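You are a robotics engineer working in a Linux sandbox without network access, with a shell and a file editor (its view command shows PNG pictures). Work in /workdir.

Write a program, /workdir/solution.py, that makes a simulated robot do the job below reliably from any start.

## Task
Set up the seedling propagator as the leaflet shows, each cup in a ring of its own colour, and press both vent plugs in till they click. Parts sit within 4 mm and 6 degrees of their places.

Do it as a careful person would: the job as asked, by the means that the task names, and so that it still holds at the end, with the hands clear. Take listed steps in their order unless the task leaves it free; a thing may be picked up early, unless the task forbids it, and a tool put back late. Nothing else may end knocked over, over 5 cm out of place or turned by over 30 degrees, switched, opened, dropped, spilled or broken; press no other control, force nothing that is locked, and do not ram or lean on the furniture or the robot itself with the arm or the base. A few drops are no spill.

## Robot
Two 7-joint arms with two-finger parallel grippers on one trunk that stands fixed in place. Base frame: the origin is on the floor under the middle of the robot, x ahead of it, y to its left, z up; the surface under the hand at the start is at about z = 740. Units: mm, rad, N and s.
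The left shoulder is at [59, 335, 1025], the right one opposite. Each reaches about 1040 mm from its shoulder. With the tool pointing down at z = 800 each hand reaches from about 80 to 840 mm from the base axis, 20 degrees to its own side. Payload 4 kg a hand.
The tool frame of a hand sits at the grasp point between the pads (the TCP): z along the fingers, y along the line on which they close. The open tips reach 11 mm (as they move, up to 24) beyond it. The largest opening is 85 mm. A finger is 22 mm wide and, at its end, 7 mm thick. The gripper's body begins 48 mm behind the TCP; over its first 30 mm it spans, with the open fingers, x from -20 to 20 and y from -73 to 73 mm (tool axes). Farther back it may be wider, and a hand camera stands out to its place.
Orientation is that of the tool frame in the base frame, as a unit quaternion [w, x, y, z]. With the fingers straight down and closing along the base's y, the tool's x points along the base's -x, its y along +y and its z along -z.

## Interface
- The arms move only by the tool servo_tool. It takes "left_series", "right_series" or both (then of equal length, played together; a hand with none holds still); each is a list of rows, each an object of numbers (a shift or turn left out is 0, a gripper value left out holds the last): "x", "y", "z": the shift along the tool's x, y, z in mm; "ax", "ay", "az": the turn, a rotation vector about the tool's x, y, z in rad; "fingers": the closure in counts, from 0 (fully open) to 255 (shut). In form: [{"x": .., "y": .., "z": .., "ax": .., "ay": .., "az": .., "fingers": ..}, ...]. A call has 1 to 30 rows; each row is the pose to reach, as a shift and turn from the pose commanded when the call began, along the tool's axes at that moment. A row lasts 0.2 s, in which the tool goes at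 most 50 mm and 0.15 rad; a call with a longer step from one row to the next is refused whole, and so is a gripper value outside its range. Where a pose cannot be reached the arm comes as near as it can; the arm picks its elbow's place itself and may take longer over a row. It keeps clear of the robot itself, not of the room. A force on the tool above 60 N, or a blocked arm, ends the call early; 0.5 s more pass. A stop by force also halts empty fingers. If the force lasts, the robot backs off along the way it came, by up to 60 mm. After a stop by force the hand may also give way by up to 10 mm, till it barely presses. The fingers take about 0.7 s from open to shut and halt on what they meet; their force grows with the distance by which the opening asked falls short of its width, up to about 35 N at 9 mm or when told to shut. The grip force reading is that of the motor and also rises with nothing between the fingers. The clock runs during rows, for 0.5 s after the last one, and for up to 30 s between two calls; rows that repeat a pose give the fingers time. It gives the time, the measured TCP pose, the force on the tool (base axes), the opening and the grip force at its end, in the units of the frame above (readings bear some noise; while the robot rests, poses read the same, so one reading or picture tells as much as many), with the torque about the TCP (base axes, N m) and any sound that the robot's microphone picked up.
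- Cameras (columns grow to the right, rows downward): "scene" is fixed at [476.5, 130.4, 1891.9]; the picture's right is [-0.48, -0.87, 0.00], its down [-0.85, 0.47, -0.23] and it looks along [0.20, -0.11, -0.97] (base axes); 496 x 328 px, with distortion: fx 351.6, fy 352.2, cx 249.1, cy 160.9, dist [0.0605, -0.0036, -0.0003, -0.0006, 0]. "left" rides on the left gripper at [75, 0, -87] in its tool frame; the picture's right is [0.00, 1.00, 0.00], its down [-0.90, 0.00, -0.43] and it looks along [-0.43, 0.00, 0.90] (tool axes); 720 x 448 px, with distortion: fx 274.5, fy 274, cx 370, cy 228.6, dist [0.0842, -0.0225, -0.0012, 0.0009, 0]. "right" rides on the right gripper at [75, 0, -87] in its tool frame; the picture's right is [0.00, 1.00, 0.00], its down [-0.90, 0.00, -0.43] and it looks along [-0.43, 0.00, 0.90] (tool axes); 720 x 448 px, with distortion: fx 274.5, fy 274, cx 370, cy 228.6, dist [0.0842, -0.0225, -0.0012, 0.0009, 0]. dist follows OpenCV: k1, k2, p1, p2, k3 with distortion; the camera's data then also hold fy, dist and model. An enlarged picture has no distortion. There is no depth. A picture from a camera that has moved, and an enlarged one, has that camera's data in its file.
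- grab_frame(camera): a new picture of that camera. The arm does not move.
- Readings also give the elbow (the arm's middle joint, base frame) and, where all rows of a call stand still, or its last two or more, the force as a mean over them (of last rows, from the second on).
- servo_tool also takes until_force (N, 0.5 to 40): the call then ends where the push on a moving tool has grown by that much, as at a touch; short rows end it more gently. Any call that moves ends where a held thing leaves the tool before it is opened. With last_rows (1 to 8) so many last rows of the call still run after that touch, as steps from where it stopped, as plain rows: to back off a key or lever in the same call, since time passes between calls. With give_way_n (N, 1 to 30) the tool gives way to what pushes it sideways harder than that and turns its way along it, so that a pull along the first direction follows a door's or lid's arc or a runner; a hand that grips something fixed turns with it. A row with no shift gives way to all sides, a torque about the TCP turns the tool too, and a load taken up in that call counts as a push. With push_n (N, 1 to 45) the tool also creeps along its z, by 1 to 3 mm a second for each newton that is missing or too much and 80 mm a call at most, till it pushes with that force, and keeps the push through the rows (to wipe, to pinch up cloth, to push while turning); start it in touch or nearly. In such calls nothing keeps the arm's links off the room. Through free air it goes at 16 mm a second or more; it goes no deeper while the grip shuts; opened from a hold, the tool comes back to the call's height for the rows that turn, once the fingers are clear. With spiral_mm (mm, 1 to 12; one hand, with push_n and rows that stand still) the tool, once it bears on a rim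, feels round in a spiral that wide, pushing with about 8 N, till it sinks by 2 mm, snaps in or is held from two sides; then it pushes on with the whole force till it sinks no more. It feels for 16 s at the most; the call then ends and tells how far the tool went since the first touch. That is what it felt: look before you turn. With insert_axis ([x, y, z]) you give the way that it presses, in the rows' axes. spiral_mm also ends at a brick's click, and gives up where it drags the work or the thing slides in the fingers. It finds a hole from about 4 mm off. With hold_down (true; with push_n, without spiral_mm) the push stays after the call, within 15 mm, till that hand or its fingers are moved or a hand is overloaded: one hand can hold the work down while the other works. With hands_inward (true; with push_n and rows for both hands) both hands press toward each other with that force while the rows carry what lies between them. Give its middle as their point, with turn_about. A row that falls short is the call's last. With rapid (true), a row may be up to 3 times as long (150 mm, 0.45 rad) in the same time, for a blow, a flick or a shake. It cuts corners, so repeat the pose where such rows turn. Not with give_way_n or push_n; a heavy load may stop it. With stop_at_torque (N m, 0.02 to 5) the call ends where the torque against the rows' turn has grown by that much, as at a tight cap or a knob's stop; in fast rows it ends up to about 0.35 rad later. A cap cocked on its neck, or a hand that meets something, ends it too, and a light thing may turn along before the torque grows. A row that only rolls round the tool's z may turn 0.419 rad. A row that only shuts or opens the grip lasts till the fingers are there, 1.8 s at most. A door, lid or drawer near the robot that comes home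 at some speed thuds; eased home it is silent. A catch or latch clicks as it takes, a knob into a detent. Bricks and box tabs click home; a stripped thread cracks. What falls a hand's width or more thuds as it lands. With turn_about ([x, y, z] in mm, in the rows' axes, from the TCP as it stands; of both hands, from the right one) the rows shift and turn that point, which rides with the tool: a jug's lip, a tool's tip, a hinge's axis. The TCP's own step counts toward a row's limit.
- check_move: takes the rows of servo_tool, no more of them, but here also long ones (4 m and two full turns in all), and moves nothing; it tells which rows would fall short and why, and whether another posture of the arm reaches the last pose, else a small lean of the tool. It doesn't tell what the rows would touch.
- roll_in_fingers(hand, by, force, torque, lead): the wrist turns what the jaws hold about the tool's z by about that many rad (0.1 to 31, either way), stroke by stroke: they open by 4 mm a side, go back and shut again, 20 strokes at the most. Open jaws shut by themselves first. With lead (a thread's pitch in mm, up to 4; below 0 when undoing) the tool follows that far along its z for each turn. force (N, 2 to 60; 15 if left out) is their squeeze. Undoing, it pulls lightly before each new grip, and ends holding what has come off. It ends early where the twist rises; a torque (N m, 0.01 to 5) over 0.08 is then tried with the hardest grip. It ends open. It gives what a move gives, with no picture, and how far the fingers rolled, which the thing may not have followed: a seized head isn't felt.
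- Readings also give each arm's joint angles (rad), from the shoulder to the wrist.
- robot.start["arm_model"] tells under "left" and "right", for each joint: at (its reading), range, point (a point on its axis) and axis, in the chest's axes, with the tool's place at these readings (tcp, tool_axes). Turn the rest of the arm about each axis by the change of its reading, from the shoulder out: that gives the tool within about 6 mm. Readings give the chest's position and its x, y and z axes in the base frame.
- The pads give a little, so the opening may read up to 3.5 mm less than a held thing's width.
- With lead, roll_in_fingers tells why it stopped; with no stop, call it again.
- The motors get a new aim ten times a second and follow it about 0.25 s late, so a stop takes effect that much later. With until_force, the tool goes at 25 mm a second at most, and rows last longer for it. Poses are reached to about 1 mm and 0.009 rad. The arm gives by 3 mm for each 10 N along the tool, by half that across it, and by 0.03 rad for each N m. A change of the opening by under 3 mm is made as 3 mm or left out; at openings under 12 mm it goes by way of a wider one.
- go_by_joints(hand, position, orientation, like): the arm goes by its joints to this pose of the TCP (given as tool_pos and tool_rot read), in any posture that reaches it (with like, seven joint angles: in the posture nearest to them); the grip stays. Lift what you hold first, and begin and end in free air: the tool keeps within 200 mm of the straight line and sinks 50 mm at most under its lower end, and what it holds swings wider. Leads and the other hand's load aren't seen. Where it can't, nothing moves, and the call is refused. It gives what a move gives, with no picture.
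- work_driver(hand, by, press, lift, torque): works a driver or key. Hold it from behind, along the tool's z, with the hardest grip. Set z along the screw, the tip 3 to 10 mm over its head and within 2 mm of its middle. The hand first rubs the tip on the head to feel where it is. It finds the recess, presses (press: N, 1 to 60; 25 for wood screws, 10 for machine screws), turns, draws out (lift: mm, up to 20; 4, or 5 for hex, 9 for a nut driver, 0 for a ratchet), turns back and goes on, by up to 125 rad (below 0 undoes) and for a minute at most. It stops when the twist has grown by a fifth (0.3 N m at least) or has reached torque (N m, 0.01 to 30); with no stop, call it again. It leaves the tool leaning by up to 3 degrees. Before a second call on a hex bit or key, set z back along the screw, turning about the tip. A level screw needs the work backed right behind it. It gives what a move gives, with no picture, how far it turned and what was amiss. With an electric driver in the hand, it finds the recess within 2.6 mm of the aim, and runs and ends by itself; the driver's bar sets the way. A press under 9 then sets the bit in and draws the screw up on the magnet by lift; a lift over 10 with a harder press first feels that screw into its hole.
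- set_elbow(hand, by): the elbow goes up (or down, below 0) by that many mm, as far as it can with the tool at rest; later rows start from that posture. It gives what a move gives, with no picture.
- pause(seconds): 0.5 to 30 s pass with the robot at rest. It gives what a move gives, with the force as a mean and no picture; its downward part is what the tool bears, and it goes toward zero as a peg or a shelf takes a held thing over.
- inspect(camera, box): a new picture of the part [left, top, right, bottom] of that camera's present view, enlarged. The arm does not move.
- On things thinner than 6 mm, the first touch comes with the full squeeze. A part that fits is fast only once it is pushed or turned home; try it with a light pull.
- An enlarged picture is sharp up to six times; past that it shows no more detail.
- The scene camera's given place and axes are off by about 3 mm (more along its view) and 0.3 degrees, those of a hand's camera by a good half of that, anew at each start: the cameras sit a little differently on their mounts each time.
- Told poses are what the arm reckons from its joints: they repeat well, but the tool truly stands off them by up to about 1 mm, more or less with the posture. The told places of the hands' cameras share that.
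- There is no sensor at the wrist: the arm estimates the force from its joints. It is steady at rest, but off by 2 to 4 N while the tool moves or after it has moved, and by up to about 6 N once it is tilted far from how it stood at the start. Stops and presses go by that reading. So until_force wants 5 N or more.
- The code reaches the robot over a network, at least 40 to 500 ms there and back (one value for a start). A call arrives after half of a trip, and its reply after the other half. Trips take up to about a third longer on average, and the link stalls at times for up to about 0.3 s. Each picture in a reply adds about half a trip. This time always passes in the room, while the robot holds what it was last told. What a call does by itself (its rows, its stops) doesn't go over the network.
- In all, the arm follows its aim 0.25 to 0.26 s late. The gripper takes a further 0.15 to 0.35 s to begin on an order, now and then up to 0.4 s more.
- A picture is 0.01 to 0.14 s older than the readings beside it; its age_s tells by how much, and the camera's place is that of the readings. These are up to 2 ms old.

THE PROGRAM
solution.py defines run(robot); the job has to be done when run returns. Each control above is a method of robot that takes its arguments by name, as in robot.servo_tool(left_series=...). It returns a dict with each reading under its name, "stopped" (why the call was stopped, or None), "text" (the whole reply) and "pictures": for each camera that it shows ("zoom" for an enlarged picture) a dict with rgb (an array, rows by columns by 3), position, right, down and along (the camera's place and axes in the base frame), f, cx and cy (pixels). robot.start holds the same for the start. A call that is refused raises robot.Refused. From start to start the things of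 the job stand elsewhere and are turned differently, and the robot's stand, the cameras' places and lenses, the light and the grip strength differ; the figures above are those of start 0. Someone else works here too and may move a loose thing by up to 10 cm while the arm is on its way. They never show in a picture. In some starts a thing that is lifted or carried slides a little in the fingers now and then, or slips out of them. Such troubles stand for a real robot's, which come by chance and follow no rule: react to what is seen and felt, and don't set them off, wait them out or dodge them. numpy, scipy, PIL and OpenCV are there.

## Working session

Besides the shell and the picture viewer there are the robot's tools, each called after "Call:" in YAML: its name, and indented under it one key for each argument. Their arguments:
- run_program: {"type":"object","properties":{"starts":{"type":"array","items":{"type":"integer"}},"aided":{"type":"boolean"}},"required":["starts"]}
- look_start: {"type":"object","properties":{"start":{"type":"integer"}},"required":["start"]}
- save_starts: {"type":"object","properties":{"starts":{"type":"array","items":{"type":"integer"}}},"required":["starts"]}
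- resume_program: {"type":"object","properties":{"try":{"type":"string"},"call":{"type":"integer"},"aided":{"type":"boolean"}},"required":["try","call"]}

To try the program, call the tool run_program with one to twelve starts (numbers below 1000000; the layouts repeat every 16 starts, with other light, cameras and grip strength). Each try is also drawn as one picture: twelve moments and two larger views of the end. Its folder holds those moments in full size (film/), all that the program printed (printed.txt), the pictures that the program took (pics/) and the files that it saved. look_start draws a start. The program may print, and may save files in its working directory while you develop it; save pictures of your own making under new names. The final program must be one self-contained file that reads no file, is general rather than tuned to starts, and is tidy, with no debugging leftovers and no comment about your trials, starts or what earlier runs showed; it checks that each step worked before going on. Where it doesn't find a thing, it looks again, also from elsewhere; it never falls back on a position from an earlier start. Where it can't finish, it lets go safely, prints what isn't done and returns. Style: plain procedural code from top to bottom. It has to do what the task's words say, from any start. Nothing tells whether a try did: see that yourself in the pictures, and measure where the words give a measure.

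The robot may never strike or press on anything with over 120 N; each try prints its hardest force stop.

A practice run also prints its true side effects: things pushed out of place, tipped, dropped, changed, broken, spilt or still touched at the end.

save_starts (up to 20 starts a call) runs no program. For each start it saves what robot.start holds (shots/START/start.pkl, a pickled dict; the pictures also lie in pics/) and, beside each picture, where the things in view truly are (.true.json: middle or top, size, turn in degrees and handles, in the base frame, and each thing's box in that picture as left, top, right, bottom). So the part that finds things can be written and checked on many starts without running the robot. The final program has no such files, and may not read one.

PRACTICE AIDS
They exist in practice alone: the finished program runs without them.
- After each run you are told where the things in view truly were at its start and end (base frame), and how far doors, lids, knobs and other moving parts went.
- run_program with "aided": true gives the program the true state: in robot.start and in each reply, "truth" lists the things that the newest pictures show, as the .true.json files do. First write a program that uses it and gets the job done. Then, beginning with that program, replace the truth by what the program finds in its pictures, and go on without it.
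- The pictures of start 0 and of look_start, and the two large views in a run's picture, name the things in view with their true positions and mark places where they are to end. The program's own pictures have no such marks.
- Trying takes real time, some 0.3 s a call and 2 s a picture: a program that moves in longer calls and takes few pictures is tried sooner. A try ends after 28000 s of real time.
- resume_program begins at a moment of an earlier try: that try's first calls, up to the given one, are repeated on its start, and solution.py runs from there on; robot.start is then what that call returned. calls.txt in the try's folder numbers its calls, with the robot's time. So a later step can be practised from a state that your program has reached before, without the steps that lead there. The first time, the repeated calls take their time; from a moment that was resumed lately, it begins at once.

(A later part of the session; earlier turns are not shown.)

View /workdir/pics/m0.png

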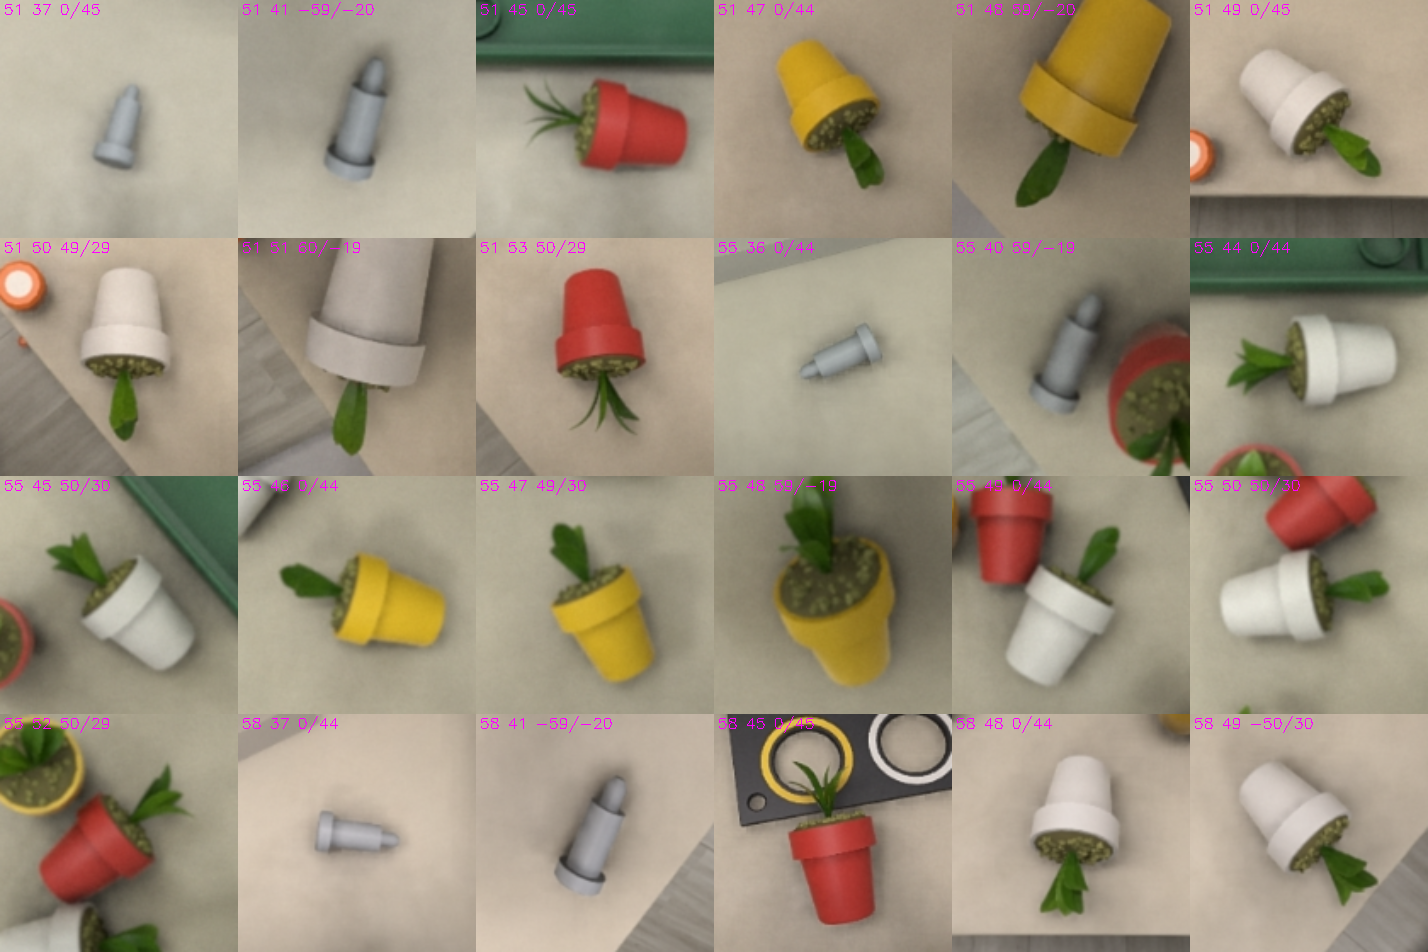

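```bash
cd /workdir; ls; cat build.sh; wc -l src/*.py solution.py; cat src/a_head.py
```

```text
__pycache__
aided.py
build.sh
devlib.py
dump.py
final.py
layouts.py
log.txt
meas.py
mont.py
pics
plantest.py
runs
shots
show.py
solution.py
src
src_bak_014
src_old
start0
worlds.pkl
#!/bin/bash
# usage: build.sh final|dev|survey
cd /workdir; cat src/[a-f]_*.py > final.py
case $1 in
 final) cp final.py solution.py;;
 dev) (cat final.py src/z_dev.py; echo "SURVEY_ONLY = False") > solution.py;;
 survey) (cat final.py src/z_dev.py; echo "SURVEY_ONLY = True") > solution.py;;
esac
python3 -m py_compile solution.py && wc -l final.py; python3 -m pyflakes final.py 2>/dev/null
   146 src/a_head.py
   222 src/b_vision.py
   102 src/c_world.py
   159 src/d_motion.py
    98 src/e_plan.py
    15 src/exp_common.py
   284 src/f_job.py
    18 src/kick.py
    26 src/st.py
    43 src/stats.py
     8 src/t1.py
    29 src/t10.py
    28 src/t11.py
    21 src/t12.py
    14 src/t2.py
    15 src/t3.py
    22 src/t4.py
    10 src/t5.py
     8 src/t6.py
    14 src/t7.py
     8 src/t8.py
    32 src/t9.py
    20 src/vt.py
    39 src/x_drop.py
    91 src/z_dev.py
  1011 solution.py
  2483 total
"""Sets up the seedling propagator: legs, deck, cups, dome and vent plugs, in the leaflet's order.

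A pose of a thing is [x, y, yaw in degrees, height of its underside above the table].
A station of a hand is [x, y, z, az, tilt]: its TCP, the heading of its camera side and its lean from the vertical.
"""
from functools import lru_cache
from itertools import islice, product

import cv2
import numpy as np
from scipy.spatial.transform import Rotation

TABLE = 740.0
SIDE = {'left': 1, 'right': -1}
WRIST = 309.5
REACH = 718.0

SOCKETS = [(-99, 62.5), (99, 62.5), (-99, -62.5), (99, -62.5)]
RINGS = [(0, 42), (-66, 42), (66, 42), (0, -42), (-66, -42), (66, -42)]
VENTS = [(-75, 0), (75, 0)]

# The leaflet's steps: for each part its carrier, its places on that, and its height above the base's underside.
STEPS = {'leg': ('base', SOCKETS, 4), 'deck': ('base', [(0, 0)], 38), 'cup': ('deck', RINGS, 9),
         'dome': ('base', [(0, 0)], 18), 'plug': ('dome', VENTS, 125)}
ROUND = ('leg', 'cup', 'plug')

# Things as upright blocks: middle (u, v), half sizes, rounding, top. The table's blocks are walls at its ends.
SHAPES = {
    'table': [(u, 0, 100, 2000, 0, 2000) for u in (-705, 705)],
    'leaflet': [(0, v + 100, 210, 100, 0, 1.7 * (v + 20)) for v in range(0, 141, 20)],
    'base': [(0, 0, 130, 95, 0, 18), *[(0, v, 130, 1.5, 0, 30) for v in (-93.5, 93.5)],
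             *[(u, 0, 1.5, 95, 0, 30) for u in (-128.5, 128.5)]],
    'deck': [(0, 0, 110, 75, 0, 4), (0, 0, 25, 3, 0, 32)],
    'dome': [(0, 0, 125, 90, 0, 105), (0, 0, 30, 6, 0, 131)],
    'leg': [(0, 0, 0, 0, 11, 33), (0, 0, 0, 0, 3, 45)],
    'cup': [(0, 0, 0, 0, 22.5, 50), (0, 0, 0, 0, 18, 85)],
    'plug': [(0, 0, 0, 0, 13, 19)],
}

S = {}


class Mishap(Exception):
    """A step didn't work."""


# ---------------------------------------------------------------- geometry

def unit(az):
    return np.array([np.cos(np.radians(az)), np.sin(np.radians(az)), 0.0])


def up(h):
    return np.array([0.0, 0.0, h])


def wrap(angle, period=360.0):
    return (angle + period / 2) % period - period / 2


def apart(a, b):
    return float(np.hypot(a[0] - b[0], a[1] - b[1]))


def place(pose, uv=(0, 0), h=0.0):
    """The points at uv in a thing's own axes, h above its underside."""
    return np.r_[pose[:2], TABLE + pose[3] + h] + np.asarray(uv, float) @ [unit(pose[2]), unit(pose[2] + 90)]


def within(pose, points, half_u, half_v):
    """Whether all the points lie in a rectangle round a pose."""
    uv = (points[..., :2] - pose[:2]) @ np.c_[unit(pose[2]), unit(pose[2] + 90)][:2]
    return bool((np.abs(uv) <= (half_u, half_v)).all())


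def circle(radius, n, centre=(0, 0)):
    a = np.linspace(0, 2 * np.pi, n, endpoint=False)
    return np.c_[np.cos(a), np.sin(a)] * radius + centre


def patch(us, vs):
    return np.array([(u, v) for u in us for v in vs], float)


def frame(half_u, half_v, gap=8.0, corner=0.0):
    """Points along a rectangle's sides."""
    us = np.linspace(corner - half_u, half_u - corner, int(2 * half_u / gap) + 1)
    vs = np.linspace(corner - half_v, half_v - corner, int(2 * half_v / gap) + 1)
    return np.vstack([patch(us, (-half_v, half_v)), patch((-half_u, half_u), vs)])


@lru_cache(maxsize=None)
def underside(kind):
    _, _, half_u, half_v, radius, _ = SHAPES[kind][0]
    return circle(radius, 8) if radius else patch(np.linspace(-half_u, half_u, 11), np.linspace(-half_v, half_v, 9))


def axes(station):
    (ca, ct), (sa, st) = np.cos(np.radians(station[3:])), np.sin(np.radians(station[3:]))
    return np.array([[ca * ct, sa, ca * st], [sa * ct, -ca, sa * st], [st, 0, -ct]])


def shifted(station, rise=0.0, back=0.0):
    return station + np.r_[up(rise) - back * unit(station[3]), 0, 0]


def wrist(station):
    return station[:3] - WRIST * axes(station)[:, 2]


def arm(hand, station):
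    """The line from the shoulder to the wrist."""
    return wrist(station) - (59, 335 * SIDE[hand], 1025)


def tip(width):
    """How far the fingertips reach beyond the TCP at an opening."""
    return np.sqrt(57.5 ** 2 - (width / 2 - 5.7) ** 2) - 33.0


def finger_points(width):
    """The outline of the finger on the tool's +y side."""
    sections = ((0, 11, 7), (9, 11, 9), (18, 11, 13), (28, 13, 18), (38, 14, 24), (50, 19, 32), (62, 20, 32))
    return np.array([(x, width / 2 + y, tip(width) - back) for back, half, thick in sections
                     for x in (-half, 0, half) for y in np.linspace(0, thick, 2 if thick < 15 else 3)])


@lru_cache(maxsize=None)
def tool_points(width):
    """The outline of fingers, gripper body, wrist and camera in the tool frame."""
    finger = finger_points(width)
    body = [(x, y, z) for z in (-55, -68) for x in (-20, 20) for y in np.linspace(-1, 1, 11) * max(width / 2 + 31, 58)]
    neck = [(x * (40 if z > -130 else 48), y * (64 if z > -90 else 48), z)
            for z in range(-78, -311, -16) for x, y in circle(1, 20)]
    camera = [(x, y, z) for x in (55, 75, 100) for y in (-22, 0, 22) for z in (-80, -125)]
    return np.vstack([finger, finger * [1, -1, 1], body, neck, camera])


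def gaps(points, solid):
    """How far points stay from each of the blocks."""
    c, s = np.cos(np.radians(solid[:, 2])), np.sin(np.radians(solid[:, 2]))
    dx, dy = points[:, :1] - solid[:, 0], points[:, 1:2] - solid[:, 1]
    du = np.maximum(np.abs(dx * c + dy * s) - solid[:, 3], 0)
    dv = np.maximum(np.abs(dy * c - dx * s) - solid[:, 4], 0)
    side = np.maximum(np.sqrt(du * du + dv * dv) - solid[:, 5], 0)
    return np.sqrt((side ** 2 + np.maximum(points[:, 2:] - solid[:, 6], 0) ** 2).min(0))
```

```bash
cd /workdir; cat src/b_vision.py
```

```text
# ---------------------------------------------------------------- seeing

RED, GREEN, BLUE = np.eye(3)
ANY = np.zeros(3)


def round_edge(radius, top, low, rises, centre=(0, 0)):
    """A circular edge; a radius below 0 is a hole. The colour `rises` grows on leaving the material."""
    out = circle(1, int(np.clip(3 * abs(radius), 12, 48)))
    return [(*(centre + abs(radius) * n), *(np.sign(radius) * n), top, low, *rises) for n in out]


def straight_edges(half_u, half_v, top, low, rises, gap, corner):
    return [(u, v, np.trunc(u / half_u), np.trunc(v / half_v), top, low, *rises)
            for u, v in frame(half_u, half_v, gap, corner)]


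def vent_edges(centre):
    return round_edge(13.5, 110.5, 105, RED, centre) + round_edge(-8.2, 109.5, 105, RED, centre)


# Edges for exact fits: place, outward normal, height of the wall's top and foot, colour step.
EDGES = {kind: np.array(rows, float) for kind, rows in {
    'base': straight_edges(130, 95, 29.5, 0.5, RED, 4, 10),
    'deck': [row for uv in RINGS for row in round_edge(27.7, 6, 4.5, -RED, uv) + round_edge(-23, 6, 4.5, -RED, uv)],
    'dome': vent_edges(VENTS[0]) + vent_edges(VENTS[1]) + straight_edges(30, 6, 130, 105, RED, 2, 3),
    'vent': vent_edges((0, 0)),
    'plug': round_edge(7, 19, 19, -BLUE) + round_edge(13, 16.5, 5, BLUE),
    'cup': round_edge(-20.3, 47.5, 44, -RED) + round_edge(22.5, 47.5, 33, ANY),
    'leg': round_edge(11, 5.5, 0.5, 4 * (GREEN - BLUE)) + round_edge(7.4, 33, 6, ANY) + 3 * round_edge(2.3, 45, 45, -GREEN),
    'socket': round_edge(-10.9, 11, 5, 2 * GREEN) + round_edge(12.9, 11, 6, 4 * RED),
}.items()}

# Patterns for searching: colour class, whether it is wanted there, height, places.
PATTERNS = {
    'table': [('lit', True, 0, frame(588, 338, 12)), ('lit', False, 0, frame(612, 362, 12))],
    'base': [('green', True, 27, frame(127, 92)), ('green', False, 15, frame(146, 111))],
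    'deck': [('dark', True, 4, np.vstack([frame(105, 72.5, 8, 20), patch((-95, -80, -65, -50, 50, 65, 80, 95), (-8, 8))])),
             ('dark', False, 5, np.vstack([circle(25.3, 16, uv) for uv in RINGS]))],
    'dome': [('green', True, 109, np.vstack([circle(11, 12, uv) for uv in VENTS])),
             ('green', True, 126, patch(range(-25, 26, 5), (-2.5, 0, 2.5))),
             ('green', False, 108, np.vstack([circle(r, 12, uv) for uv in VENTS for r in (3, 21)]))],
    'leaflet': [('grey', True, 8, patch(range(-205, 206, 10), (5,))), ('grey', True, 70, patch(range(-205, 206, 10), (41,))),
                ('table', True, 0, patch(range(-205, 206, 10), (-10,))), ('table', True, 0, patch((-228, -220, 220, 228), (0, 5)))],
    'cup': [('plant', True, 45, np.vstack([circle(r, 16) for r in (6, 12, 17)])), ('plant', False, 46, circle(25, 32))],
    'plug': [('orange', True, 18, circle(10.3, 16)), ('orange', False, 19, circle(2.5, 4)), ('orange', False, 12, circle(21, 16))],
    'leg': [('metal', True, 4, circle(8.5, 16)), ('metal', True, 25, circle(3.5, 6)),
            ('ground', True, 2, np.vstack([circle(r, 24) for r in (15, 21)]))],
}
CLEAR_MATCH = 0.2
CELL = 2.5
GRID_X, GRID_Y = np.arange(400, 1300, CELL), np.arange(-850, 850, CELL)


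def ramp(value, zero, one):
    return np.clip((value - zero) / (one - zero), 0, 1)


def pixels(pic, points):
    """Where points of the base frame fall in a picture; those out of its view fall far outside."""
    ray = (points - pic['position']) @ np.c_[pic['right'], pic['down'], pic['along']]
    depth = np.maximum(ray[..., 2], 1.0)
    x, y = ray[..., 0] / depth, ray[..., 1] / depth
    k1, k2, p1, p2, k3 = pic.get('dist', np.zeros(5))
    r2 = np.minimum(x * x + y * y, 2.5)
    gain = 1 + r2 * (k1 + r2 * (k2 + r2 * k3))
    x, y = x * gain + 2 * p1 * x * y + p2 * (r2 + 2 * x * x), y * gain + p1 * (r2 + 2 * y * y) + 2 * p2 * x * y
    uv = np.stack([pic['cx'] + pic['f'] * x, pic['cy'] + pic.get('fy', pic['f']) * y], -1)
    return np.clip(uv, -2000, 3000).astype(np.float32)


def sample(image, uv):
    return cv2.remap(image, uv, None, cv2.INTER_LINEAR)


def log_colours(pic):
    """Red and blue against green, and brightness, as logarithms."""
    r, g, b = np.log(cv2.GaussianBlur(pic['rgb'].astype(np.float32), (0, 0), 0.8) + 6).transpose(2, 0, 1)
    return np.dstack([r - g, b - g, g])


def table_tint(pics):
    """The commonest colour in front of the robot is the table's; it serves as each camera's white balance."""
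    points = np.stack(np.meshgrid(np.arange(560, 1000, 4), np.arange(-500, 500, 4), [TABLE]), -1)[:, :, 0]
    seen = np.vstack([sample(log_colours(pic), pixels(pic, points)).reshape(-1, 3) for pic in pics])
    seen = seen[seen[:, 2] > 0]
    seen = seen[seen[:, 2] > np.percentile(seen[:, 2], 35), :2]
    tint = np.median(seen, 0)
    for radius in (0.1, 0.06, 0.04, 0.03, 0.03):
        tint = np.median(seen[np.linalg.norm(seen - tint, axis=1) < radius], 0)
    return tint


def develop(pic, p, R, width, tint):
    """Adds to a hand camera's picture what the fingers leave free, its levelled colours and its colour classes."""
    free = np.ones(pic['rgb'].shape[:2], np.float32)
    finger = finger_points(width)
    finger = (finger - [0, width / 2, 0]) * [1, 0.7, 1] + [0, width / 2, 0]
    knuckle = np.vstack([finger[finger[:, 2] < tip(width) - 30], [(x, y, -58) for x in (-20, 20) for y in (8, 60)]])
    body = np.array([(x, y, z) for x in (-20, 20) for y in (-60, 60) for z in (-48, -60)])
    for part in (finger[finger[:, 2] > tip(width) - 40], knuckle, body):
        for mirror in ([1, 1, 1], [1, -1, 1]):
            cv2.fillConvexPoly(free, cv2.convexHull(pixels(pic, p + part * mirror @ R.T).round().astype(np.int32)), 0)
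    free[[0, -1]] = free[:, [0, -1]] = 0
    a, b, light = (log_colours(pic) - np.r_[tint, 0].astype(np.float32)).transpose(2, 0, 1)
    plain = ramp(np.hypot(a, b), 0.07, 0.03)
    level = np.percentile(light[(plain > 0.5) | (light > np.percentile(light, 99))], 65)
    light = light - level
    green = ramp(a, -0.08, -0.25) * ramp(b - 0.6 * a, -0.3, -0.1)
    table = plain * ramp(light, -1.0, -0.7)
    grey = ramp(b, 0.015, 0.06) * ramp(abs(a + 0.04), 0.14, 0.08) * ramp(light, -1.1, -0.8)
    pic.update(
        free=cv2.erode(free, np.ones((5, 5))), green=green, table=table, grey=grey, ground=np.maximum(table, green),
        levelled=cv2.GaussianBlur(pic['rgb'].astype(np.float32), (0, 0), 0.7) / np.exp(level + np.r_[tint[0], 0, tint[1]]).astype(np.float32),
        lit=table * ramp(light, -0.48, -0.29),
        metal=grey * ramp(light, 0.2, 0.08),
        dark=ramp(light, -0.45, -0.8) * ramp(np.hypot(a, b - 0.05), 0.35, 0.2),
        plant=ramp(0.6 * np.minimum(a, 0) - b, 0.1, 0.26) * ramp(a, 0.11, 0.05),
        orange=ramp(a, 0.12, 0.3) * ramp(-b - 0.25 * a, 0.0, 0.06))
    return pic


def plan_view(pics, colour, height, xs, ys):
    """A colour class as seen from above on the level at a height: its weighted sum over the pictures, and the weight."""
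    points = np.stack(np.meshgrid(xs, ys, [TABLE + height], indexing='ij'), -1)[:, :, 0]
    total, weight = np.zeros((2, len(xs), len(ys)), np.float32)
    for pic in pics:
        uv, ray = pixels(pic, points), points - pic['position']
        steep = ray[..., 2] ** 2 / (ray ** 2).sum(-1)
        w = sample(pic['free'], uv) * steep * (steep > 0.2)
        total += w * sample(pic[colour], uv)
        weight += w
    return total / np.maximum(weight, 1e-3) * (weight > 0), (weight > 0).astype(np.float32)


def find(pics, kind, height=0.0, near=None, span=30.0, yaws=(0,), most=1):
    """The best matches of a thing's pattern as (score, pose), anywhere or within a span of a place."""
    size = max(np.linalg.norm(layer[3], axis=1).max() for layer in PATTERNS[kind])
    xs, ys = GRID_X, GRID_Y
    if near is not None:
        xs, ys = (c + CELL * np.arange(-int((span + size) / CELL) - 2, int((span + size) / CELL) + 3) for c in near[:2])
    views = [plan_view(pics, colour, height + h, xs, ys) for colour, _, h, _ in PATTERNS[kind]]
    best, best_yaw = np.zeros((2, len(xs), len(ys)), np.float32)
    for yaw in yaws:
        score = np.ones_like(best)
        for (_, wanted, _, places), (share, seen) in zip(PATTERNS[kind], views):
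            cells = np.round(places @ np.array([unit(yaw)[:2], unit(yaw + 90)[:2]]) / CELL).astype(int)
            half = np.abs(cells).max()
            kernel = np.zeros((2 * half + 1,) * 2, np.float32)
            np.add.at(kernel, tuple((cells + half).T), 1 / len(cells))
            hits, visible = (cv2.filter2D(m, -1, kernel, borderType=cv2.BORDER_CONSTANT) for m in (share, seen))
            score *= np.clip((hits if wanted else visible - hits) / np.maximum(visible, 0.6), 0, 1)
        best_yaw[score > best] = yaw
        best = np.maximum(best, score)
    if near is not None:
        best *= np.hypot(xs[:, None] - near[0], ys - near[1]) <= span
    matches = []
    for _ in range(most):
        i, j = np.unravel_index(best.argmax(), best.shape)
        matches.append((float(best[i, j]), np.array([xs[i], ys[j], best_yaw[i, j], height])))
        best *= np.hypot(xs[:, None] - xs[i], ys - ys[j]) > 1.3 * size
    return matches


def edge_match(pic, kind, poses, blur):
    """For each pose, how clearly the picture shows the thing's edges there (0 to 1)."""
    edges = EDGES[kind]
    turn = np.exp(1j * np.radians(poses[:, 2:3]))
    at = poses[:, :1] + 1j * poses[:, 1:2] + turn * (edges[:, 0] + 1j * edges[:, 1])
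    out = turn * (edges[:, 2] + 1j * edges[:, 3])
    eye = pic['position']
    wall_seen = ((eye[0] + 1j * eye[1] - at) * out.conj()).real > 0
    z = TABLE + poses[:, 3:] + np.where(wall_seen, edges[:, 5], edges[:, 4])
    gap = max(1.3 * (eye[2] - z.mean()) / pic['f'], blur)
    inner, outer = (pixels(pic, np.dstack([q.real, q.imag, z])) for q in (at - gap * out, at + gap * out))
    step = sample(pic['levelled'], outer) - sample(pic['levelled'], inner)
    step = np.where(edges[:, 6:].any(1), np.maximum((step * edges[:, 6:]).sum(-1), 0), np.abs(step).mean(-1))
    visible = sample(pic['free'], inner) * sample(pic['free'], outer)
    return (step / (step + 0.15) * visible).sum(1) / max(visible.sum(1).max(), 0.25 * len(edges))


def fit(pic, kind, pose, span=4.0):
    """Refines a pose by the thing's edges; gives the match and the pose. Big things get some play in height, too."""
    size = np.abs(EDGES[kind][:, :2]).max()
    turns = np.degrees(1 / size) if size > 50 else 0.0
    best = pose
    for step, n in ((span / 6, 6), (0.6, 2), (0.4, 1), (0.4, 1), (0.2, 1), (0.2, 1), (0.1, 1), (0.1, 1)):
        k = np.arange(-n, n + 1) * step
        tries = best + np.stack(np.meshgrid(k, k, k[::1 + (n > 2)] * turns if turns else [0.0],
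                                            k * 2 if turns and n < 6 else [0.0]), -1).reshape(-1, 4)
        match = edge_match(pic, kind, tries, 0.7 * step) * (1 - 0.001 * (tries[:, 3] - pose[3]) ** 2)
        best = tries[match.argmax()]
    return float(match.max()), np.r_[best[:3], pose[3]]


def share(pics, colour, points):
    """How much of a colour class the pictures show at the points; NaN if these are mostly hidden."""
    uvs = [pixels(pic, points[None]) for pic in pics]
    seen = sum(sample(pic['free'], uv).sum() for pic, uv in zip(pics, uvs))
    shown = sum((sample(pic[colour], uv) * sample(pic['free'], uv)).sum() for pic, uv in zip(pics, uvs))
    return shown / seen if seen > 0.6 * len(points) else np.nan


def shows(pics, kind, pose):
    """False if the pictures clearly show no such thing at a pose."""
    colour, _, h, places = PATTERNS[kind][0]
    return not share(pics, colour, place(pose, places, h)) < 0.15


def colour_at(pics, pose, radius, h, centre=(0, 0)):
    """The colour of a cup's rim or of a ring; None if it is hidden."""
    uvs = [pixels(pic, place(pose, circle(radius, 24, centre), h)[None]) for pic in pics]
    seen = np.vstack([sample(pic['levelled'], uv)[sample(pic['free'], uv) > 0.5] for pic, uv in zip(pics, uvs)])
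    if len(seen) < 4:
        return None
    r, g, b = np.log(seen + 0.03).T
    return 'yellow' if np.median(b - g) < -0.26 else 'red' if np.median(r - g) > 0.04 else 'white'


def own_colour(pics, kind, pose):
    return colour_at(pics, pose, 21.7, 46.5) if kind == 'cup' else None
```

```bash
cd /workdir; cat src/c_world.py src/d_motion.py
```

```text
# ---------------------------------------------------------------- what stands where

def things(*kinds):
    return [thing for thing in S['things'] if thing['kind'] in kinds]


def the(kind):
    return things(kind)[0]


def open_slots(kind):
    taken = [thing['slot'] for thing in things(kind)]
    return [slot for slot in range(len(STEPS[kind][1])) if slot not in taken]


def slot_pose(kind, slot, carrier=None):
    _, places, height = STEPS[kind]
    carrier = the('base')['pose'] if carrier is None else carrier
    return np.r_[place(carrier, places[slot])[:2], carrier[2], height]


def slot_colour(kind, slot):
    return S['rings'][slot] if kind == 'cup' else None


def set_base(pose):
    """Notes where the base is, and with it all that has been fitted."""
    base = the('base')
    base['pose'] = np.r_[pose[:2], base['pose'][2] + wrap(pose[2] - base['pose'][2], 180), 0]
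    for thing in S['things']:
        if thing['slot'] is not None:
            thing['pose'] = slot_pose(thing['kind'], thing['slot'])


def on_table(points):
    return within(the('table')['pose'], points, 595, 345)


def blocks(but=None):
    """All that a hand has to keep off: x, y, yaw, half sizes, rounding and top of each block."""
    rows = [(*place(thing['pose'], (u, v))[:2], thing['pose'][2], *size, TABLE + thing['pose'][3] + top)
            for thing in S['things'] if thing is not but for u, v, *size, top in SHAPES[thing['kind']]]
    return np.array(rows, float).reshape(-1, 7)


def sightings(pics, kind, height=0.0, least=0.4, near=None, span=30.0):
    """The poses at which the pictures show things of a kind that aren't fitted yet, the clearest first."""
    yaws = (0,) if kind in ROUND else range(-130, -49, 2) if kind in ('table', 'leaflet') else range(-180, 0, 3)
    fitted = [thing['pose'] for thing in things(kind) if thing['slot'] is not None]
    return [pose for score, pose in find(pics, kind, height, near, span, yaws, most=10)
            if score > least and all(apart(pose, other) > 25 for other in fitted)
            and (kind == 'table' or on_table(place(pose, (0, 150 if kind == 'leaflet' else 0))))]


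def missing(pics):
    """The fitted parts that ought to be in plain view, and aren't there."""
    exposed = 'leg' if open_slots('deck') else 'cup' if open_slots('dome') else 'plug'
    return [thing for thing in things(exposed) if thing['slot'] is not None and not shows(pics, exposed, thing['pose'])]


def take_stock(pics):
    """Lists anew all that isn't fitted yet."""
    for kind in ('table', 'leaflet', 'base'):
        poses = sightings(pics, kind, least=0.3)
        if not things(kind):
            if not poses:
                raise Mishap('the %s was not found' % kind)
            S['things'].append(dict(kind=kind, pose=poses[0], colour=None, slot=None))
        elif poses and kind == 'base':
            set_base(poses[0])
        elif poses:
            the(kind)['pose'] = poses[0]
    for thing in missing(pics):
        thing['slot'] = None
    S['things'] = [thing for thing in S['things'] if thing['kind'] not in STEPS or thing['slot'] is not None]
    base = the('base')['pose']
    for kind, (_, _, height) in STEPS.items():
        wanted = len(open_slots(kind))
        if wanted:
            poses = [pose for pose in sightings(pics, kind) if not within(base, pose, 130, 95)]
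            if len(poses) < wanted:
                poses += sightings(pics, kind, height, near=base, span=125)
            S['things'] += [dict(kind=kind, pose=pose, colour=own_colour(pics, kind, pose), slot=None) for pose in poses[:wanted]]


def stray_in(pic, near):
    """The kind of a part that the picture shows where none is known to be."""
    for kind in STEPS:
        for pose in sightings([pic], kind, 0.0, 0.7, near, 200) if open_slots(kind) else ():
            if all(apart(pose, thing['pose']) > 20 for thing in things(kind)) and not within(the('base')['pose'], pose, 130, 95):
                return kind
    return None


def locate(pic, kind, pose, span):
    """The exact pose of a thing that stands within a span of where it was; None if the picture doesn't show it."""
    yaws = (0,) if kind in ROUND else pose[2] + np.arange(-30, 31, 3)
    rough = find([pic], kind, pose[3], pose, span, yaws)[0][1]
    match, exact = max((fit(pic, kind, start, 6.0) for start in (pose, rough)), key=lambda result: result[0])
    return exact if match > CLEAR_MATCH else None


# ---------------------------------------------------------------- moving

def tool(hand):
    """The measured place and axes of a hand."""
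    w, x, y, z = S['now'][hand + '_tool_rot']
    return np.array(S['now'][hand + '_tool_pos']), Rotation.from_quat([x, y, z, w]).as_matrix()


def stance(hand):
    """The measured station of a hand."""
    p, R = tool(hand)
    return np.r_[p, np.degrees(np.arctan2([R[0, 1], R[2, 0]], [-R[1, 1], -R[2, 2]]))]


def opening(hand):
    return S['now'][hand + '_gripper_width']


def closure(width):
    return int(round(np.interp(width, [0, 8.8, 18.3, 35.3, 52.3, 68.5, 85], [255, 230, 200, 150, 100, 50, 0])))


def servo(hand, rows, **options):
    """Plays rows; gives why they were stopped, if they were."""
    S['now'] = S['robot'].servo_tool(**{hand + '_series': rows}, **options)
    S['heard'] += str(S['now'].get('heard') or '')
    return S['now']['stopped']


def fingers(hand, width):
    servo(hand, [dict(fingers=closure(width))])


def sweep(a, b, step):
    """The stations from a to b. The wrist goes straight, which keeps it within reach."""
    def stations(n):
        line = np.linspace(a, b, n + 1)
        line[:, :2] += (np.linspace(wrist(a), wrist(b), n + 1) - [wrist(station) for station in line])[:, :2]
        return line
    pace = np.linalg.norm(np.diff(stations(8)[:, :3], axis=0), axis=1).max()
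    return list(stations(int(max(8 * pace / step, np.linalg.norm(b[3:] - a[3:]) / 7)) + 1)[1:])


def move(hand, *stations, width=None, step=35.0, **options):
    """Takes a hand through the stations. Only a move that feels its way may end short of them."""
    path = [stance(hand)]
    for station in stations:
        path += sweep(path[-1], station, step)
    path = path[1:] + ([] if options else path[-1:])
    p, R = tool(hand)
    for first in range(0, len(path), 24):
        part = path[first:first + 24]
        steps = [np.r_[R.T @ (station[:3] - p), Rotation.from_matrix(R.T @ axes(station)).as_rotvec()] for station in part]
        grip = {} if width is None else dict(fingers=closure(width))
        stopped = servo(hand, [dict(zip(('x', 'y', 'z', 'ax', 'ay', 'az'), map(float, row)), **grip) for row in steps], **options)
        p, R = part[-1][:3], axes(part[-1])
        if options and stopped:
            return
        if stopped or np.linalg.norm(tool(hand)[0] - p) > 15:
            raise Mishap('the %s hand did not get through: %s' % (hand, stopped or 'it fell short'))


def settle(hand, station):
    """Takes a hand to a station as exactly as it goes."""
    for _ in range(3):
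        miss = stance(hand) - station
        if np.hypot(*miss[:2]) < 0.6 and abs(miss[2]) < 3 and np.abs(miss[3:]).max() < 0.4:
            break
        move(hand, station, step=20)


def feel_down(hand, station, step, force):
    """Lowers a hand to a station, or till it touches; gives how far above the station it is then."""
    move(hand, station, step=step, until_force=force)
    return stance(hand)[2] - station[2]


def clearance(stations, points, solid):
    return min(gaps(station[:3] + points @ axes(station).T, solid).min(initial=99) for station in stations)


def route(hand, a, b, points, solid):
    """A way from a to b for points of the tool frame, high enough to pass over any loose part: its clearance, its stations."""
    floor = max(a[2], b[2], TABLE + 105 - (points @ axes(a).T)[:, 2].min())
    best = (-1.0, [])
    for rise, back in sorted(patch(range(0, 181, 30), (0, 70, 140, 210)), key=sum):
        via = [shifted(end, floor + rise - end[2], d) for end, d in ((a, 0), (a, back), (b, back), (b, 0))]
        path = [via[0]] + [station for i in range(3) for station in sweep(via[i], via[i + 1], 25)]
        if all(270 < np.linalg.norm(arm(hand, station)) < REACH + 8 for station in path):
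            gap = clearance(path, points, solid)
            if gap > best[0] + 1:
                best = (gap, (via if back else via[::3]) + [b])
            if gap > 24:
                break
    return best


def hand_outline(hand):
    """Points of a hand and of its load, in the tool frame."""
    points = tool_points(round(opening(hand)) if S['load'] else 85)[::3]
    return np.vstack([points, S['load']['outline']]) if S['load'] else points


def travel(hand, station):
    """Takes a hand to a station round all that is known. An empty hand opens; an elbow near a wall is drawn up."""
    load = S['load']
    gap, stations = route(hand, stance(hand), station, hand_outline(hand), blocks(load and load['thing']))
    if gap < 5:
        raise Mishap('there is no free way for the %s hand' % hand)
    move(hand, *stations, width=None if load else 85)
    if things('table') and not within(the('table')['pose'], np.array(S['now'][hand + '_elbow']), 440, 2000):
        S['now'] = S['robot'].set_elbow(hand=hand, by=40)


def parking(hand):
    return np.array([480.0, 370 * SIDE[hand], 1000, 0, 25])


def park(hand):
    if np.linalg.norm(stance(hand) - parking(hand)) > 20:
        travel(hand, parking(hand))


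def make_room(hand):
    park('left' if hand == 'right' else 'right')


def unfold(hand):
    """Turns a hand's camera to the front, the way round that its last joint allows."""
    model = S['robot'].start['arm_model'][hand]
    way = float(np.sign(model['at'][6] * model['axis'][6][2]))
    servo(hand, [dict(az=0.14 * way), dict(az=0.28 * way)])
    spot = (480.0, 300 * SIDE[hand], 1020)
    move(hand, np.r_[spot, 150 * way, 0], np.r_[spot, 0, 0], parking(hand), width=85)


def shoot(hand):
    return S['robot'].grab_frame(camera=hand)['pictures'][hand], *tool(hand), opening(hand)


def look(hand):
    return develop(*shoot(hand), S['tint'][hand])


def survey(count):
    """Looks over the whole table with both hands, each time from other places."""
    dx, dy = circle(45, 5)[count % 5] if count else (0, 0)
    pics = []
    for hand, side in SIDE.items():
        make_room(hand)
        shots = []
        for x, y, z, tilt in ((520, 350, 1020, 27), (740, 350, 1050, 42), (560, 60, 1020, 30)):
            travel(hand, np.array([x + dx, y * side - 40 + dy, z, 0, tilt]))
            shots.append(shoot(hand))
        S['tint'][hand] = table_tint([shot[0] for shot in shots])
        pics += [develop(*shot, S['tint'][hand]) for shot in shots]
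    take_stock(pics)
```

```bash
cd /workdir; cat src/e_plan.py src/z_dev.py
```

```text
# ---------------------------------------------------------------- planning

# How parts are held: their width there, how high and how far behind their middle the fingertips' lower edge is,
# the openings before and in the grip, and for handles the hand's heading from the part's yaw.
GRIPS = {
    'leg': [dict(width=15, low=17, behind=4, wide=38, shut=0)],
    'cup': [dict(width=45, low=35.5, behind=3, wide=63, shut=41)],
    'plug': [dict(width=26, low=6.5, behind=3, wide=46, shut=0)],
    'deck': [dict(width=50, low=7.5, behind=2, wide=70, shut=0, turn=90), dict(width=6, low=7.5, behind=6, wide=26, shut=0, turn=0)],
    'dome': [dict(width=60, low=108.5, behind=2, wide=80, shut=0, turn=90), dict(width=12, low=108.5, behind=6, wide=32, shut=0, turn=0)],
}


def grip_station(pose, az, tilt, grip):
    station = np.array([0.0, 0.0, 0.0, az, tilt])
    station[:3] = place(pose, h=grip['low']) - grip['behind'] * unit(az) - axes(station) @ (-11, 0, tip(grip['width']))
    return station


def effort(hand, station, width, solid):
    """How awkward a station is: turned far, near the end of the arm's reach, or close to things."""
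    line = arm(hand, station)
    far = np.linalg.norm(line + up(110))
    turn = abs(wrap(station[3] - np.degrees(np.arctan2(line[1], line[0]))))
    if far > REACH or np.linalg.norm(line) < 300 or turn > 125 or station[1] * SIDE[hand] < -290:
        return np.inf
    gap = gaps(station[:3] + tool_points(width) @ axes(station).T, solid)
    return turn / 30 + max(far - 680, 0) / 15 + (0.5 * np.maximum(12 - gap, 0) + 20 * np.maximum(2 - gap, 0)).sum()


def easiest(hand, pose, tilt, grip, width, solid):
    """The least effort with which a hand holds a part at a pose, and the station for it."""
    if 'turn' in grip:
        headings = wrap(pose[2] + grip['turn'] + np.array([0, 180]))
    else:
        headings = np.degrees(np.arctan2(pose[1] - 335 * SIDE[hand], pose[0])) + np.arange(-90, 91, 10)
    stations = [grip_station(pose, az, tilt, grip) for az in headings]
    return min(((effort(hand, station, width, solid), station) for station in stations), key=lambda pair: pair[0])


def plans(kind, pose, goal, grips, solid):
    """The ways in which one hand takes a part from a pose to a goal."""
    found = []
    for hand, tilt, grip in product(SIDE, range(25, 66, 5), grips):
        first, take = easiest(hand, pose, tilt, grip, grip['wide'], solid)
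        if np.isfinite(first):
            second, put = easiest(hand, goal, tilt, grip, grip['width'] + 8, solid)
            found.append(dict(effort=first + second + abs(tilt - 37) / 6, hand=hand, grip=grip, take=take, put=put, goal=goal,
                              outline=(place(pose, underside(kind)) - take[:3]) @ axes(take)))
    return sorted((plan for plan in found if np.isfinite(plan['effort'])), key=lambda plan: plan['effort'])


def passable(plan, solid):
    points = np.vstack([tool_points(plan['grip']['width'])[::3], plan['outline']])
    return route(plan['hand'], plan['take'], plan['put'], points, solid)[0] > 18


def detour(kind, pose, goal, solid):
    """A plan to put a part down on a free spot of the table from which a hand takes it to its goal with ease."""
    spots = [np.r_[place(the('table')['pose'], uv)[:2], goal[2] + turn, 0]
             for uv in patch(range(-480, 481, 30), range(-240, 91, 30)) for turn in range(-60, 61, 15)]
    spots.sort(key=lambda spot: apart(spot, pose) / 100 + abs(spot[2] - goal[2]) / 30)
    free = (spot for spot in spots if on_table(place(spot, underside(kind))) and gaps(place(spot, underside(kind)), solid).min() > 25)
    pairs = ((first, second) for spot in free
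             for second in plans(kind, spot, goal, GRIPS[kind][:1], solid)[:1] if second['effort'] < 7
             for first in plans(kind, pose, spot, GRIPS[kind], solid)[:1])
    pairs = sorted(islice(pairs, 100), key=lambda pair: pair[0]['effort'] + pair[1]['effort'])
    return next((first for first, second in pairs[:30] if passable(first, solid) and passable(second, solid)), None)


def plan_for(thing, goal):
    """How to move a part next: to its goal, or, if its handle lies badly, to a better spot first."""
    kind, pose, solid = thing['kind'], thing['pose'], blocks(thing)
    plan = next((plan for plan in plans(kind, pose, goal, GRIPS[kind][:1], solid) if passable(plan, solid)), None)
    if kind not in ROUND and (plan is None or plan['effort'] > 8):
        plan = detour(kind, pose, goal, solid) or plan
    if plan is None:
        raise Mishap('no way was found to move the ' + kind)
    return plan


def next_part(kind):
    """A loose part and its slot. One that is in the base already goes first; the others are paired from right to left."""
    def slots_for(colour):
        return sorted((slot for slot in open_slots(kind) if slot_colour(kind, slot) == colour),
                      key=lambda slot: slot_pose(kind, slot)[1])
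    parts = sorted((thing for thing in things(kind) if thing['slot'] is None), key=lambda thing: thing['pose'][1])
    for part in parts:
        if part['pose'][3] > 2 and slots_for(part['colour']):
            return part, min(slots_for(part['colour']), key=lambda slot: apart(slot_pose(kind, slot), part['pose']))
    for slot in open_slots(kind):
        colour = slot_colour(kind, slot)
        fitting = [part for part in parts if part['colour'] == colour]
        if fitting:
            return fitting[min(slots_for(colour).index(slot), len(fitting) - 1)], slot
    raise Mishap('no fitting %s was found' % kind)


# ======== development wrapper (not part of the final program)
import pickle as _pickle, builtins as _bi, time as _time, traceback as _tb
_OUT = open('log.txt', 'w'); _LOG = []; _D = dict(calls=0, truth=[], known={}, t=0, elbow=1e9, rel=None)
np.set_printoptions(precision=1, suppress=True, linewidth=220)
def name(k, c): return c + ' ' + k if c else k
def _log(*a): _bi.print(*a, file=_OUT, flush=True)
def print(*a):
    _log('PRINT', *a); _bi.print('t%.0f' % _D['t'], *a)
class _Stop(BaseException): pass
def _tp(t): return np.array([t['centre'][0], t['centre'][1], t['yaw'], t['foot_top_z'][0] - TABLE])
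def _true(kind, pose):
    c = [t for t in _D['truth'] if t['name'].endswith('dome' if kind == 'vent' else 'base' if kind == 'socket' else kind)]
    if not c: return None
    ps = [(_tp(t), t['tilt']) for t in c]
    if kind == 'vent': ps = [(np.r_[place(p, uv)[:2], p[2:]], tl) for p, tl in ps for uv in VENTS]
    if kind == 'socket': ps = [(np.r_[place(p, uv)[:2], p[2:]], tl) for p, tl in ps for uv in SOCKETS]
    return min(ps, key=lambda p: apart(p[0], pose))
def _err(kind, pose):
    t = _true(kind, pose)
    if t is None: return ''
    e = pose - t[0]; e[2] = 0 if kind in ROUND + ('vent', 'socket') else wrap(e[2], 180)
    return 'err %s tilt %s' % (e, t[1])
def _watch(r):
    if 'truth' not in r: return
    _D['truth'] = r['truth']; load = S.get('load')
    if load and 'left_tool_pos' in r:
        w, x, y, z = r[load['hand'] + '_tool_rot']; R = Rotation.from_quat([x, y, z, w]).as_matrix(); p = np.array(r[load['hand'] + '_tool_pos'])
        c = [t for t in r['truth'] if t['name'].endswith(load['thing']['kind'])]
        if c:
            t = min(c, key=lambda t: np.linalg.norm(t['centre'] - p)); rel = R.T @ (t['centre'] - p)
            if _D['rel'] is not None and (np.linalg.norm(rel - _D['rel'][0]) > 2.5 or abs(t['tilt'] - _D['rel'][1]) > 2):
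                _log('SLID', t['name'], r['t'], 'tool frame', rel - _D['rel'][0], 'world', R @ (rel - _D['rel'][0]), 'tilt', t['tilt'], 'at', t['centre'])
            _D['rel'] = (rel, t['tilt'])
    elif not load: _D['rel'] = None
class _Proxy:
    def __init__(s, r): s._r = r; s.start = r.start; s.Refused = r.Refused
    def __getattr__(s, k):
        def call(**kw):
            _D['calls'] += 1
            if _D['calls'] > 1000: raise _Stop('call cap')
            st = [f.name for f in _tb.extract_stack()[:-1] if not f.name.startswith(('_', '<')) and f.name not in ('servo', 'shoot', 'run')]
            st = '/'.join(st[st.index('install') + 1:] if 'install' in st else st[-4:])
            try: r = getattr(s._r, k)(**kw)
            except s.Refused as e:
                _log('REFUSED', st, e); raise
            _watch(r)
            if k == 'grab_frame':
                h = kw['camera']; pic = r['pictures'][h]; d = {a: b for a, b in pic.items() if a != 'rgb'}; p, R = tool(h); sn = stance(h)
                d.update(png=cv2.imencode('.png', pic['rgb'])[1].tobytes(), truth=r.get('truth'), tag=st + ' ' + _D.get('kind', ''), hand=h, p=p, R=R, width=opening(h), az=sn[3], tilt=sn[4], tint=S['tint'].get(h))
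                _LOG.append(d); _log('  #%d pic %d %s' % (_D['calls'], len(_LOG) - 1, st))
            elif 't' in r:
                _D['t'] = r['t']; h = kw.get('hand') or ('left' if 'left_series' in kw else 'right')
                extra = [(a, r[a]) for a in r if a not in ('stopped', 'text', 't', 'chest position', 'chest axes', 'truth', 'pictures') and not a.startswith(('left_', 'right_', 'stopped')) and 'allow' not in a]
                _log('  #%d %.0f %s %s %s F%s w%.1f el%s q%s' % (_D['calls'], r['t'], st, h[0], r[h + '_tool_pos'], r[h + '_ft_force'], r[h + '_gripper_width'], [int(v) for v in r[h + '_elbow']], r[h + '_joint angles'][4:]), (r['stopped'] or '')[:110], str(extra)[:220] if extra else '')
                if things('table'): _D['elbow'] = min(_D['elbow'], r['right_elbow'][1] - the('table')['pose'][1] + 612)
            return r
        return call
_fit = fit
def fit(pic, kind, pose, *a):
    m, q = _fit(pic, kind, pose, *a); _log('    fit %s %.2f %s %s' % (kind, m, q, _err(kind, q))); return m, q
_take_stock = take_stock
def take_stock(pics):
    _take_stock(pics)
    _log('STOCK', '; '.join('%s %s %s' % (name(t['kind'], t['colour']), t['pose'], t['slot']) for t in S['things']))
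    if SURVEY_ONLY: raise _Stop('survey only')
_plan_for = plan_for
def plan_for(thing, goal):
    t0 = _time.process_time(); _D['kind'] = thing['kind']; p = _plan_for(thing, goal)
    _log('PLAN', name(thing['kind'], thing['colour']), thing['pose'], '->', p['goal'], 'effort %.1f' % p['effort'], p['hand'], p['take'][3:], p['put'][3:], p['grip']['width'], '%.1fs' % (_time.process_time() - t0)); return p
_feel_down = feel_down
def feel_down(hand, station, step, force):
    v = _feel_down(hand, station, step, force); load = S['load']; txt = ''
    if load and _D['truth']:
        k = load['thing']['kind']; t = _true(k, load_pose()); c = _true(STEPS[k][0], load_pose())
        if t and c:
            g = min((np.r_[place(c[0], uv)[:2], c[0][2]] for uv in STEPS[k][1]), key=lambda g: apart(g, t[0]))
            txt = '%s true off %s yaw %.0f z %.0f tilt %s' % (k, t[0][:2] - g[:2], 0 if k in ROUND else wrap(t[0][2] - g[2], 180), t[0][3], t[1])
    _log('    FELT%d short %.1f miss %s %s' % (step, v, (stance(hand) - station)[:2], txt)); return v
_run = run
def _brief():
    out = []
    for t in _D['truth']:
        if t['tilt'] > 3: out.append('%s TILT %s at %s' % (t['name'], t['tilt'], t['centre']))
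    return out
def run(robot):
    try: _run(_Proxy(robot))
    except _Stop as e: print('STOP', e)
    finally:
        _pickle.dump(_LOG, open('log.pkl', 'wb')); print('calls', _D['calls'], 'elbow-wall', round(_D['elbow']), 'cpu', round(_time.process_time()), *_brief())
```

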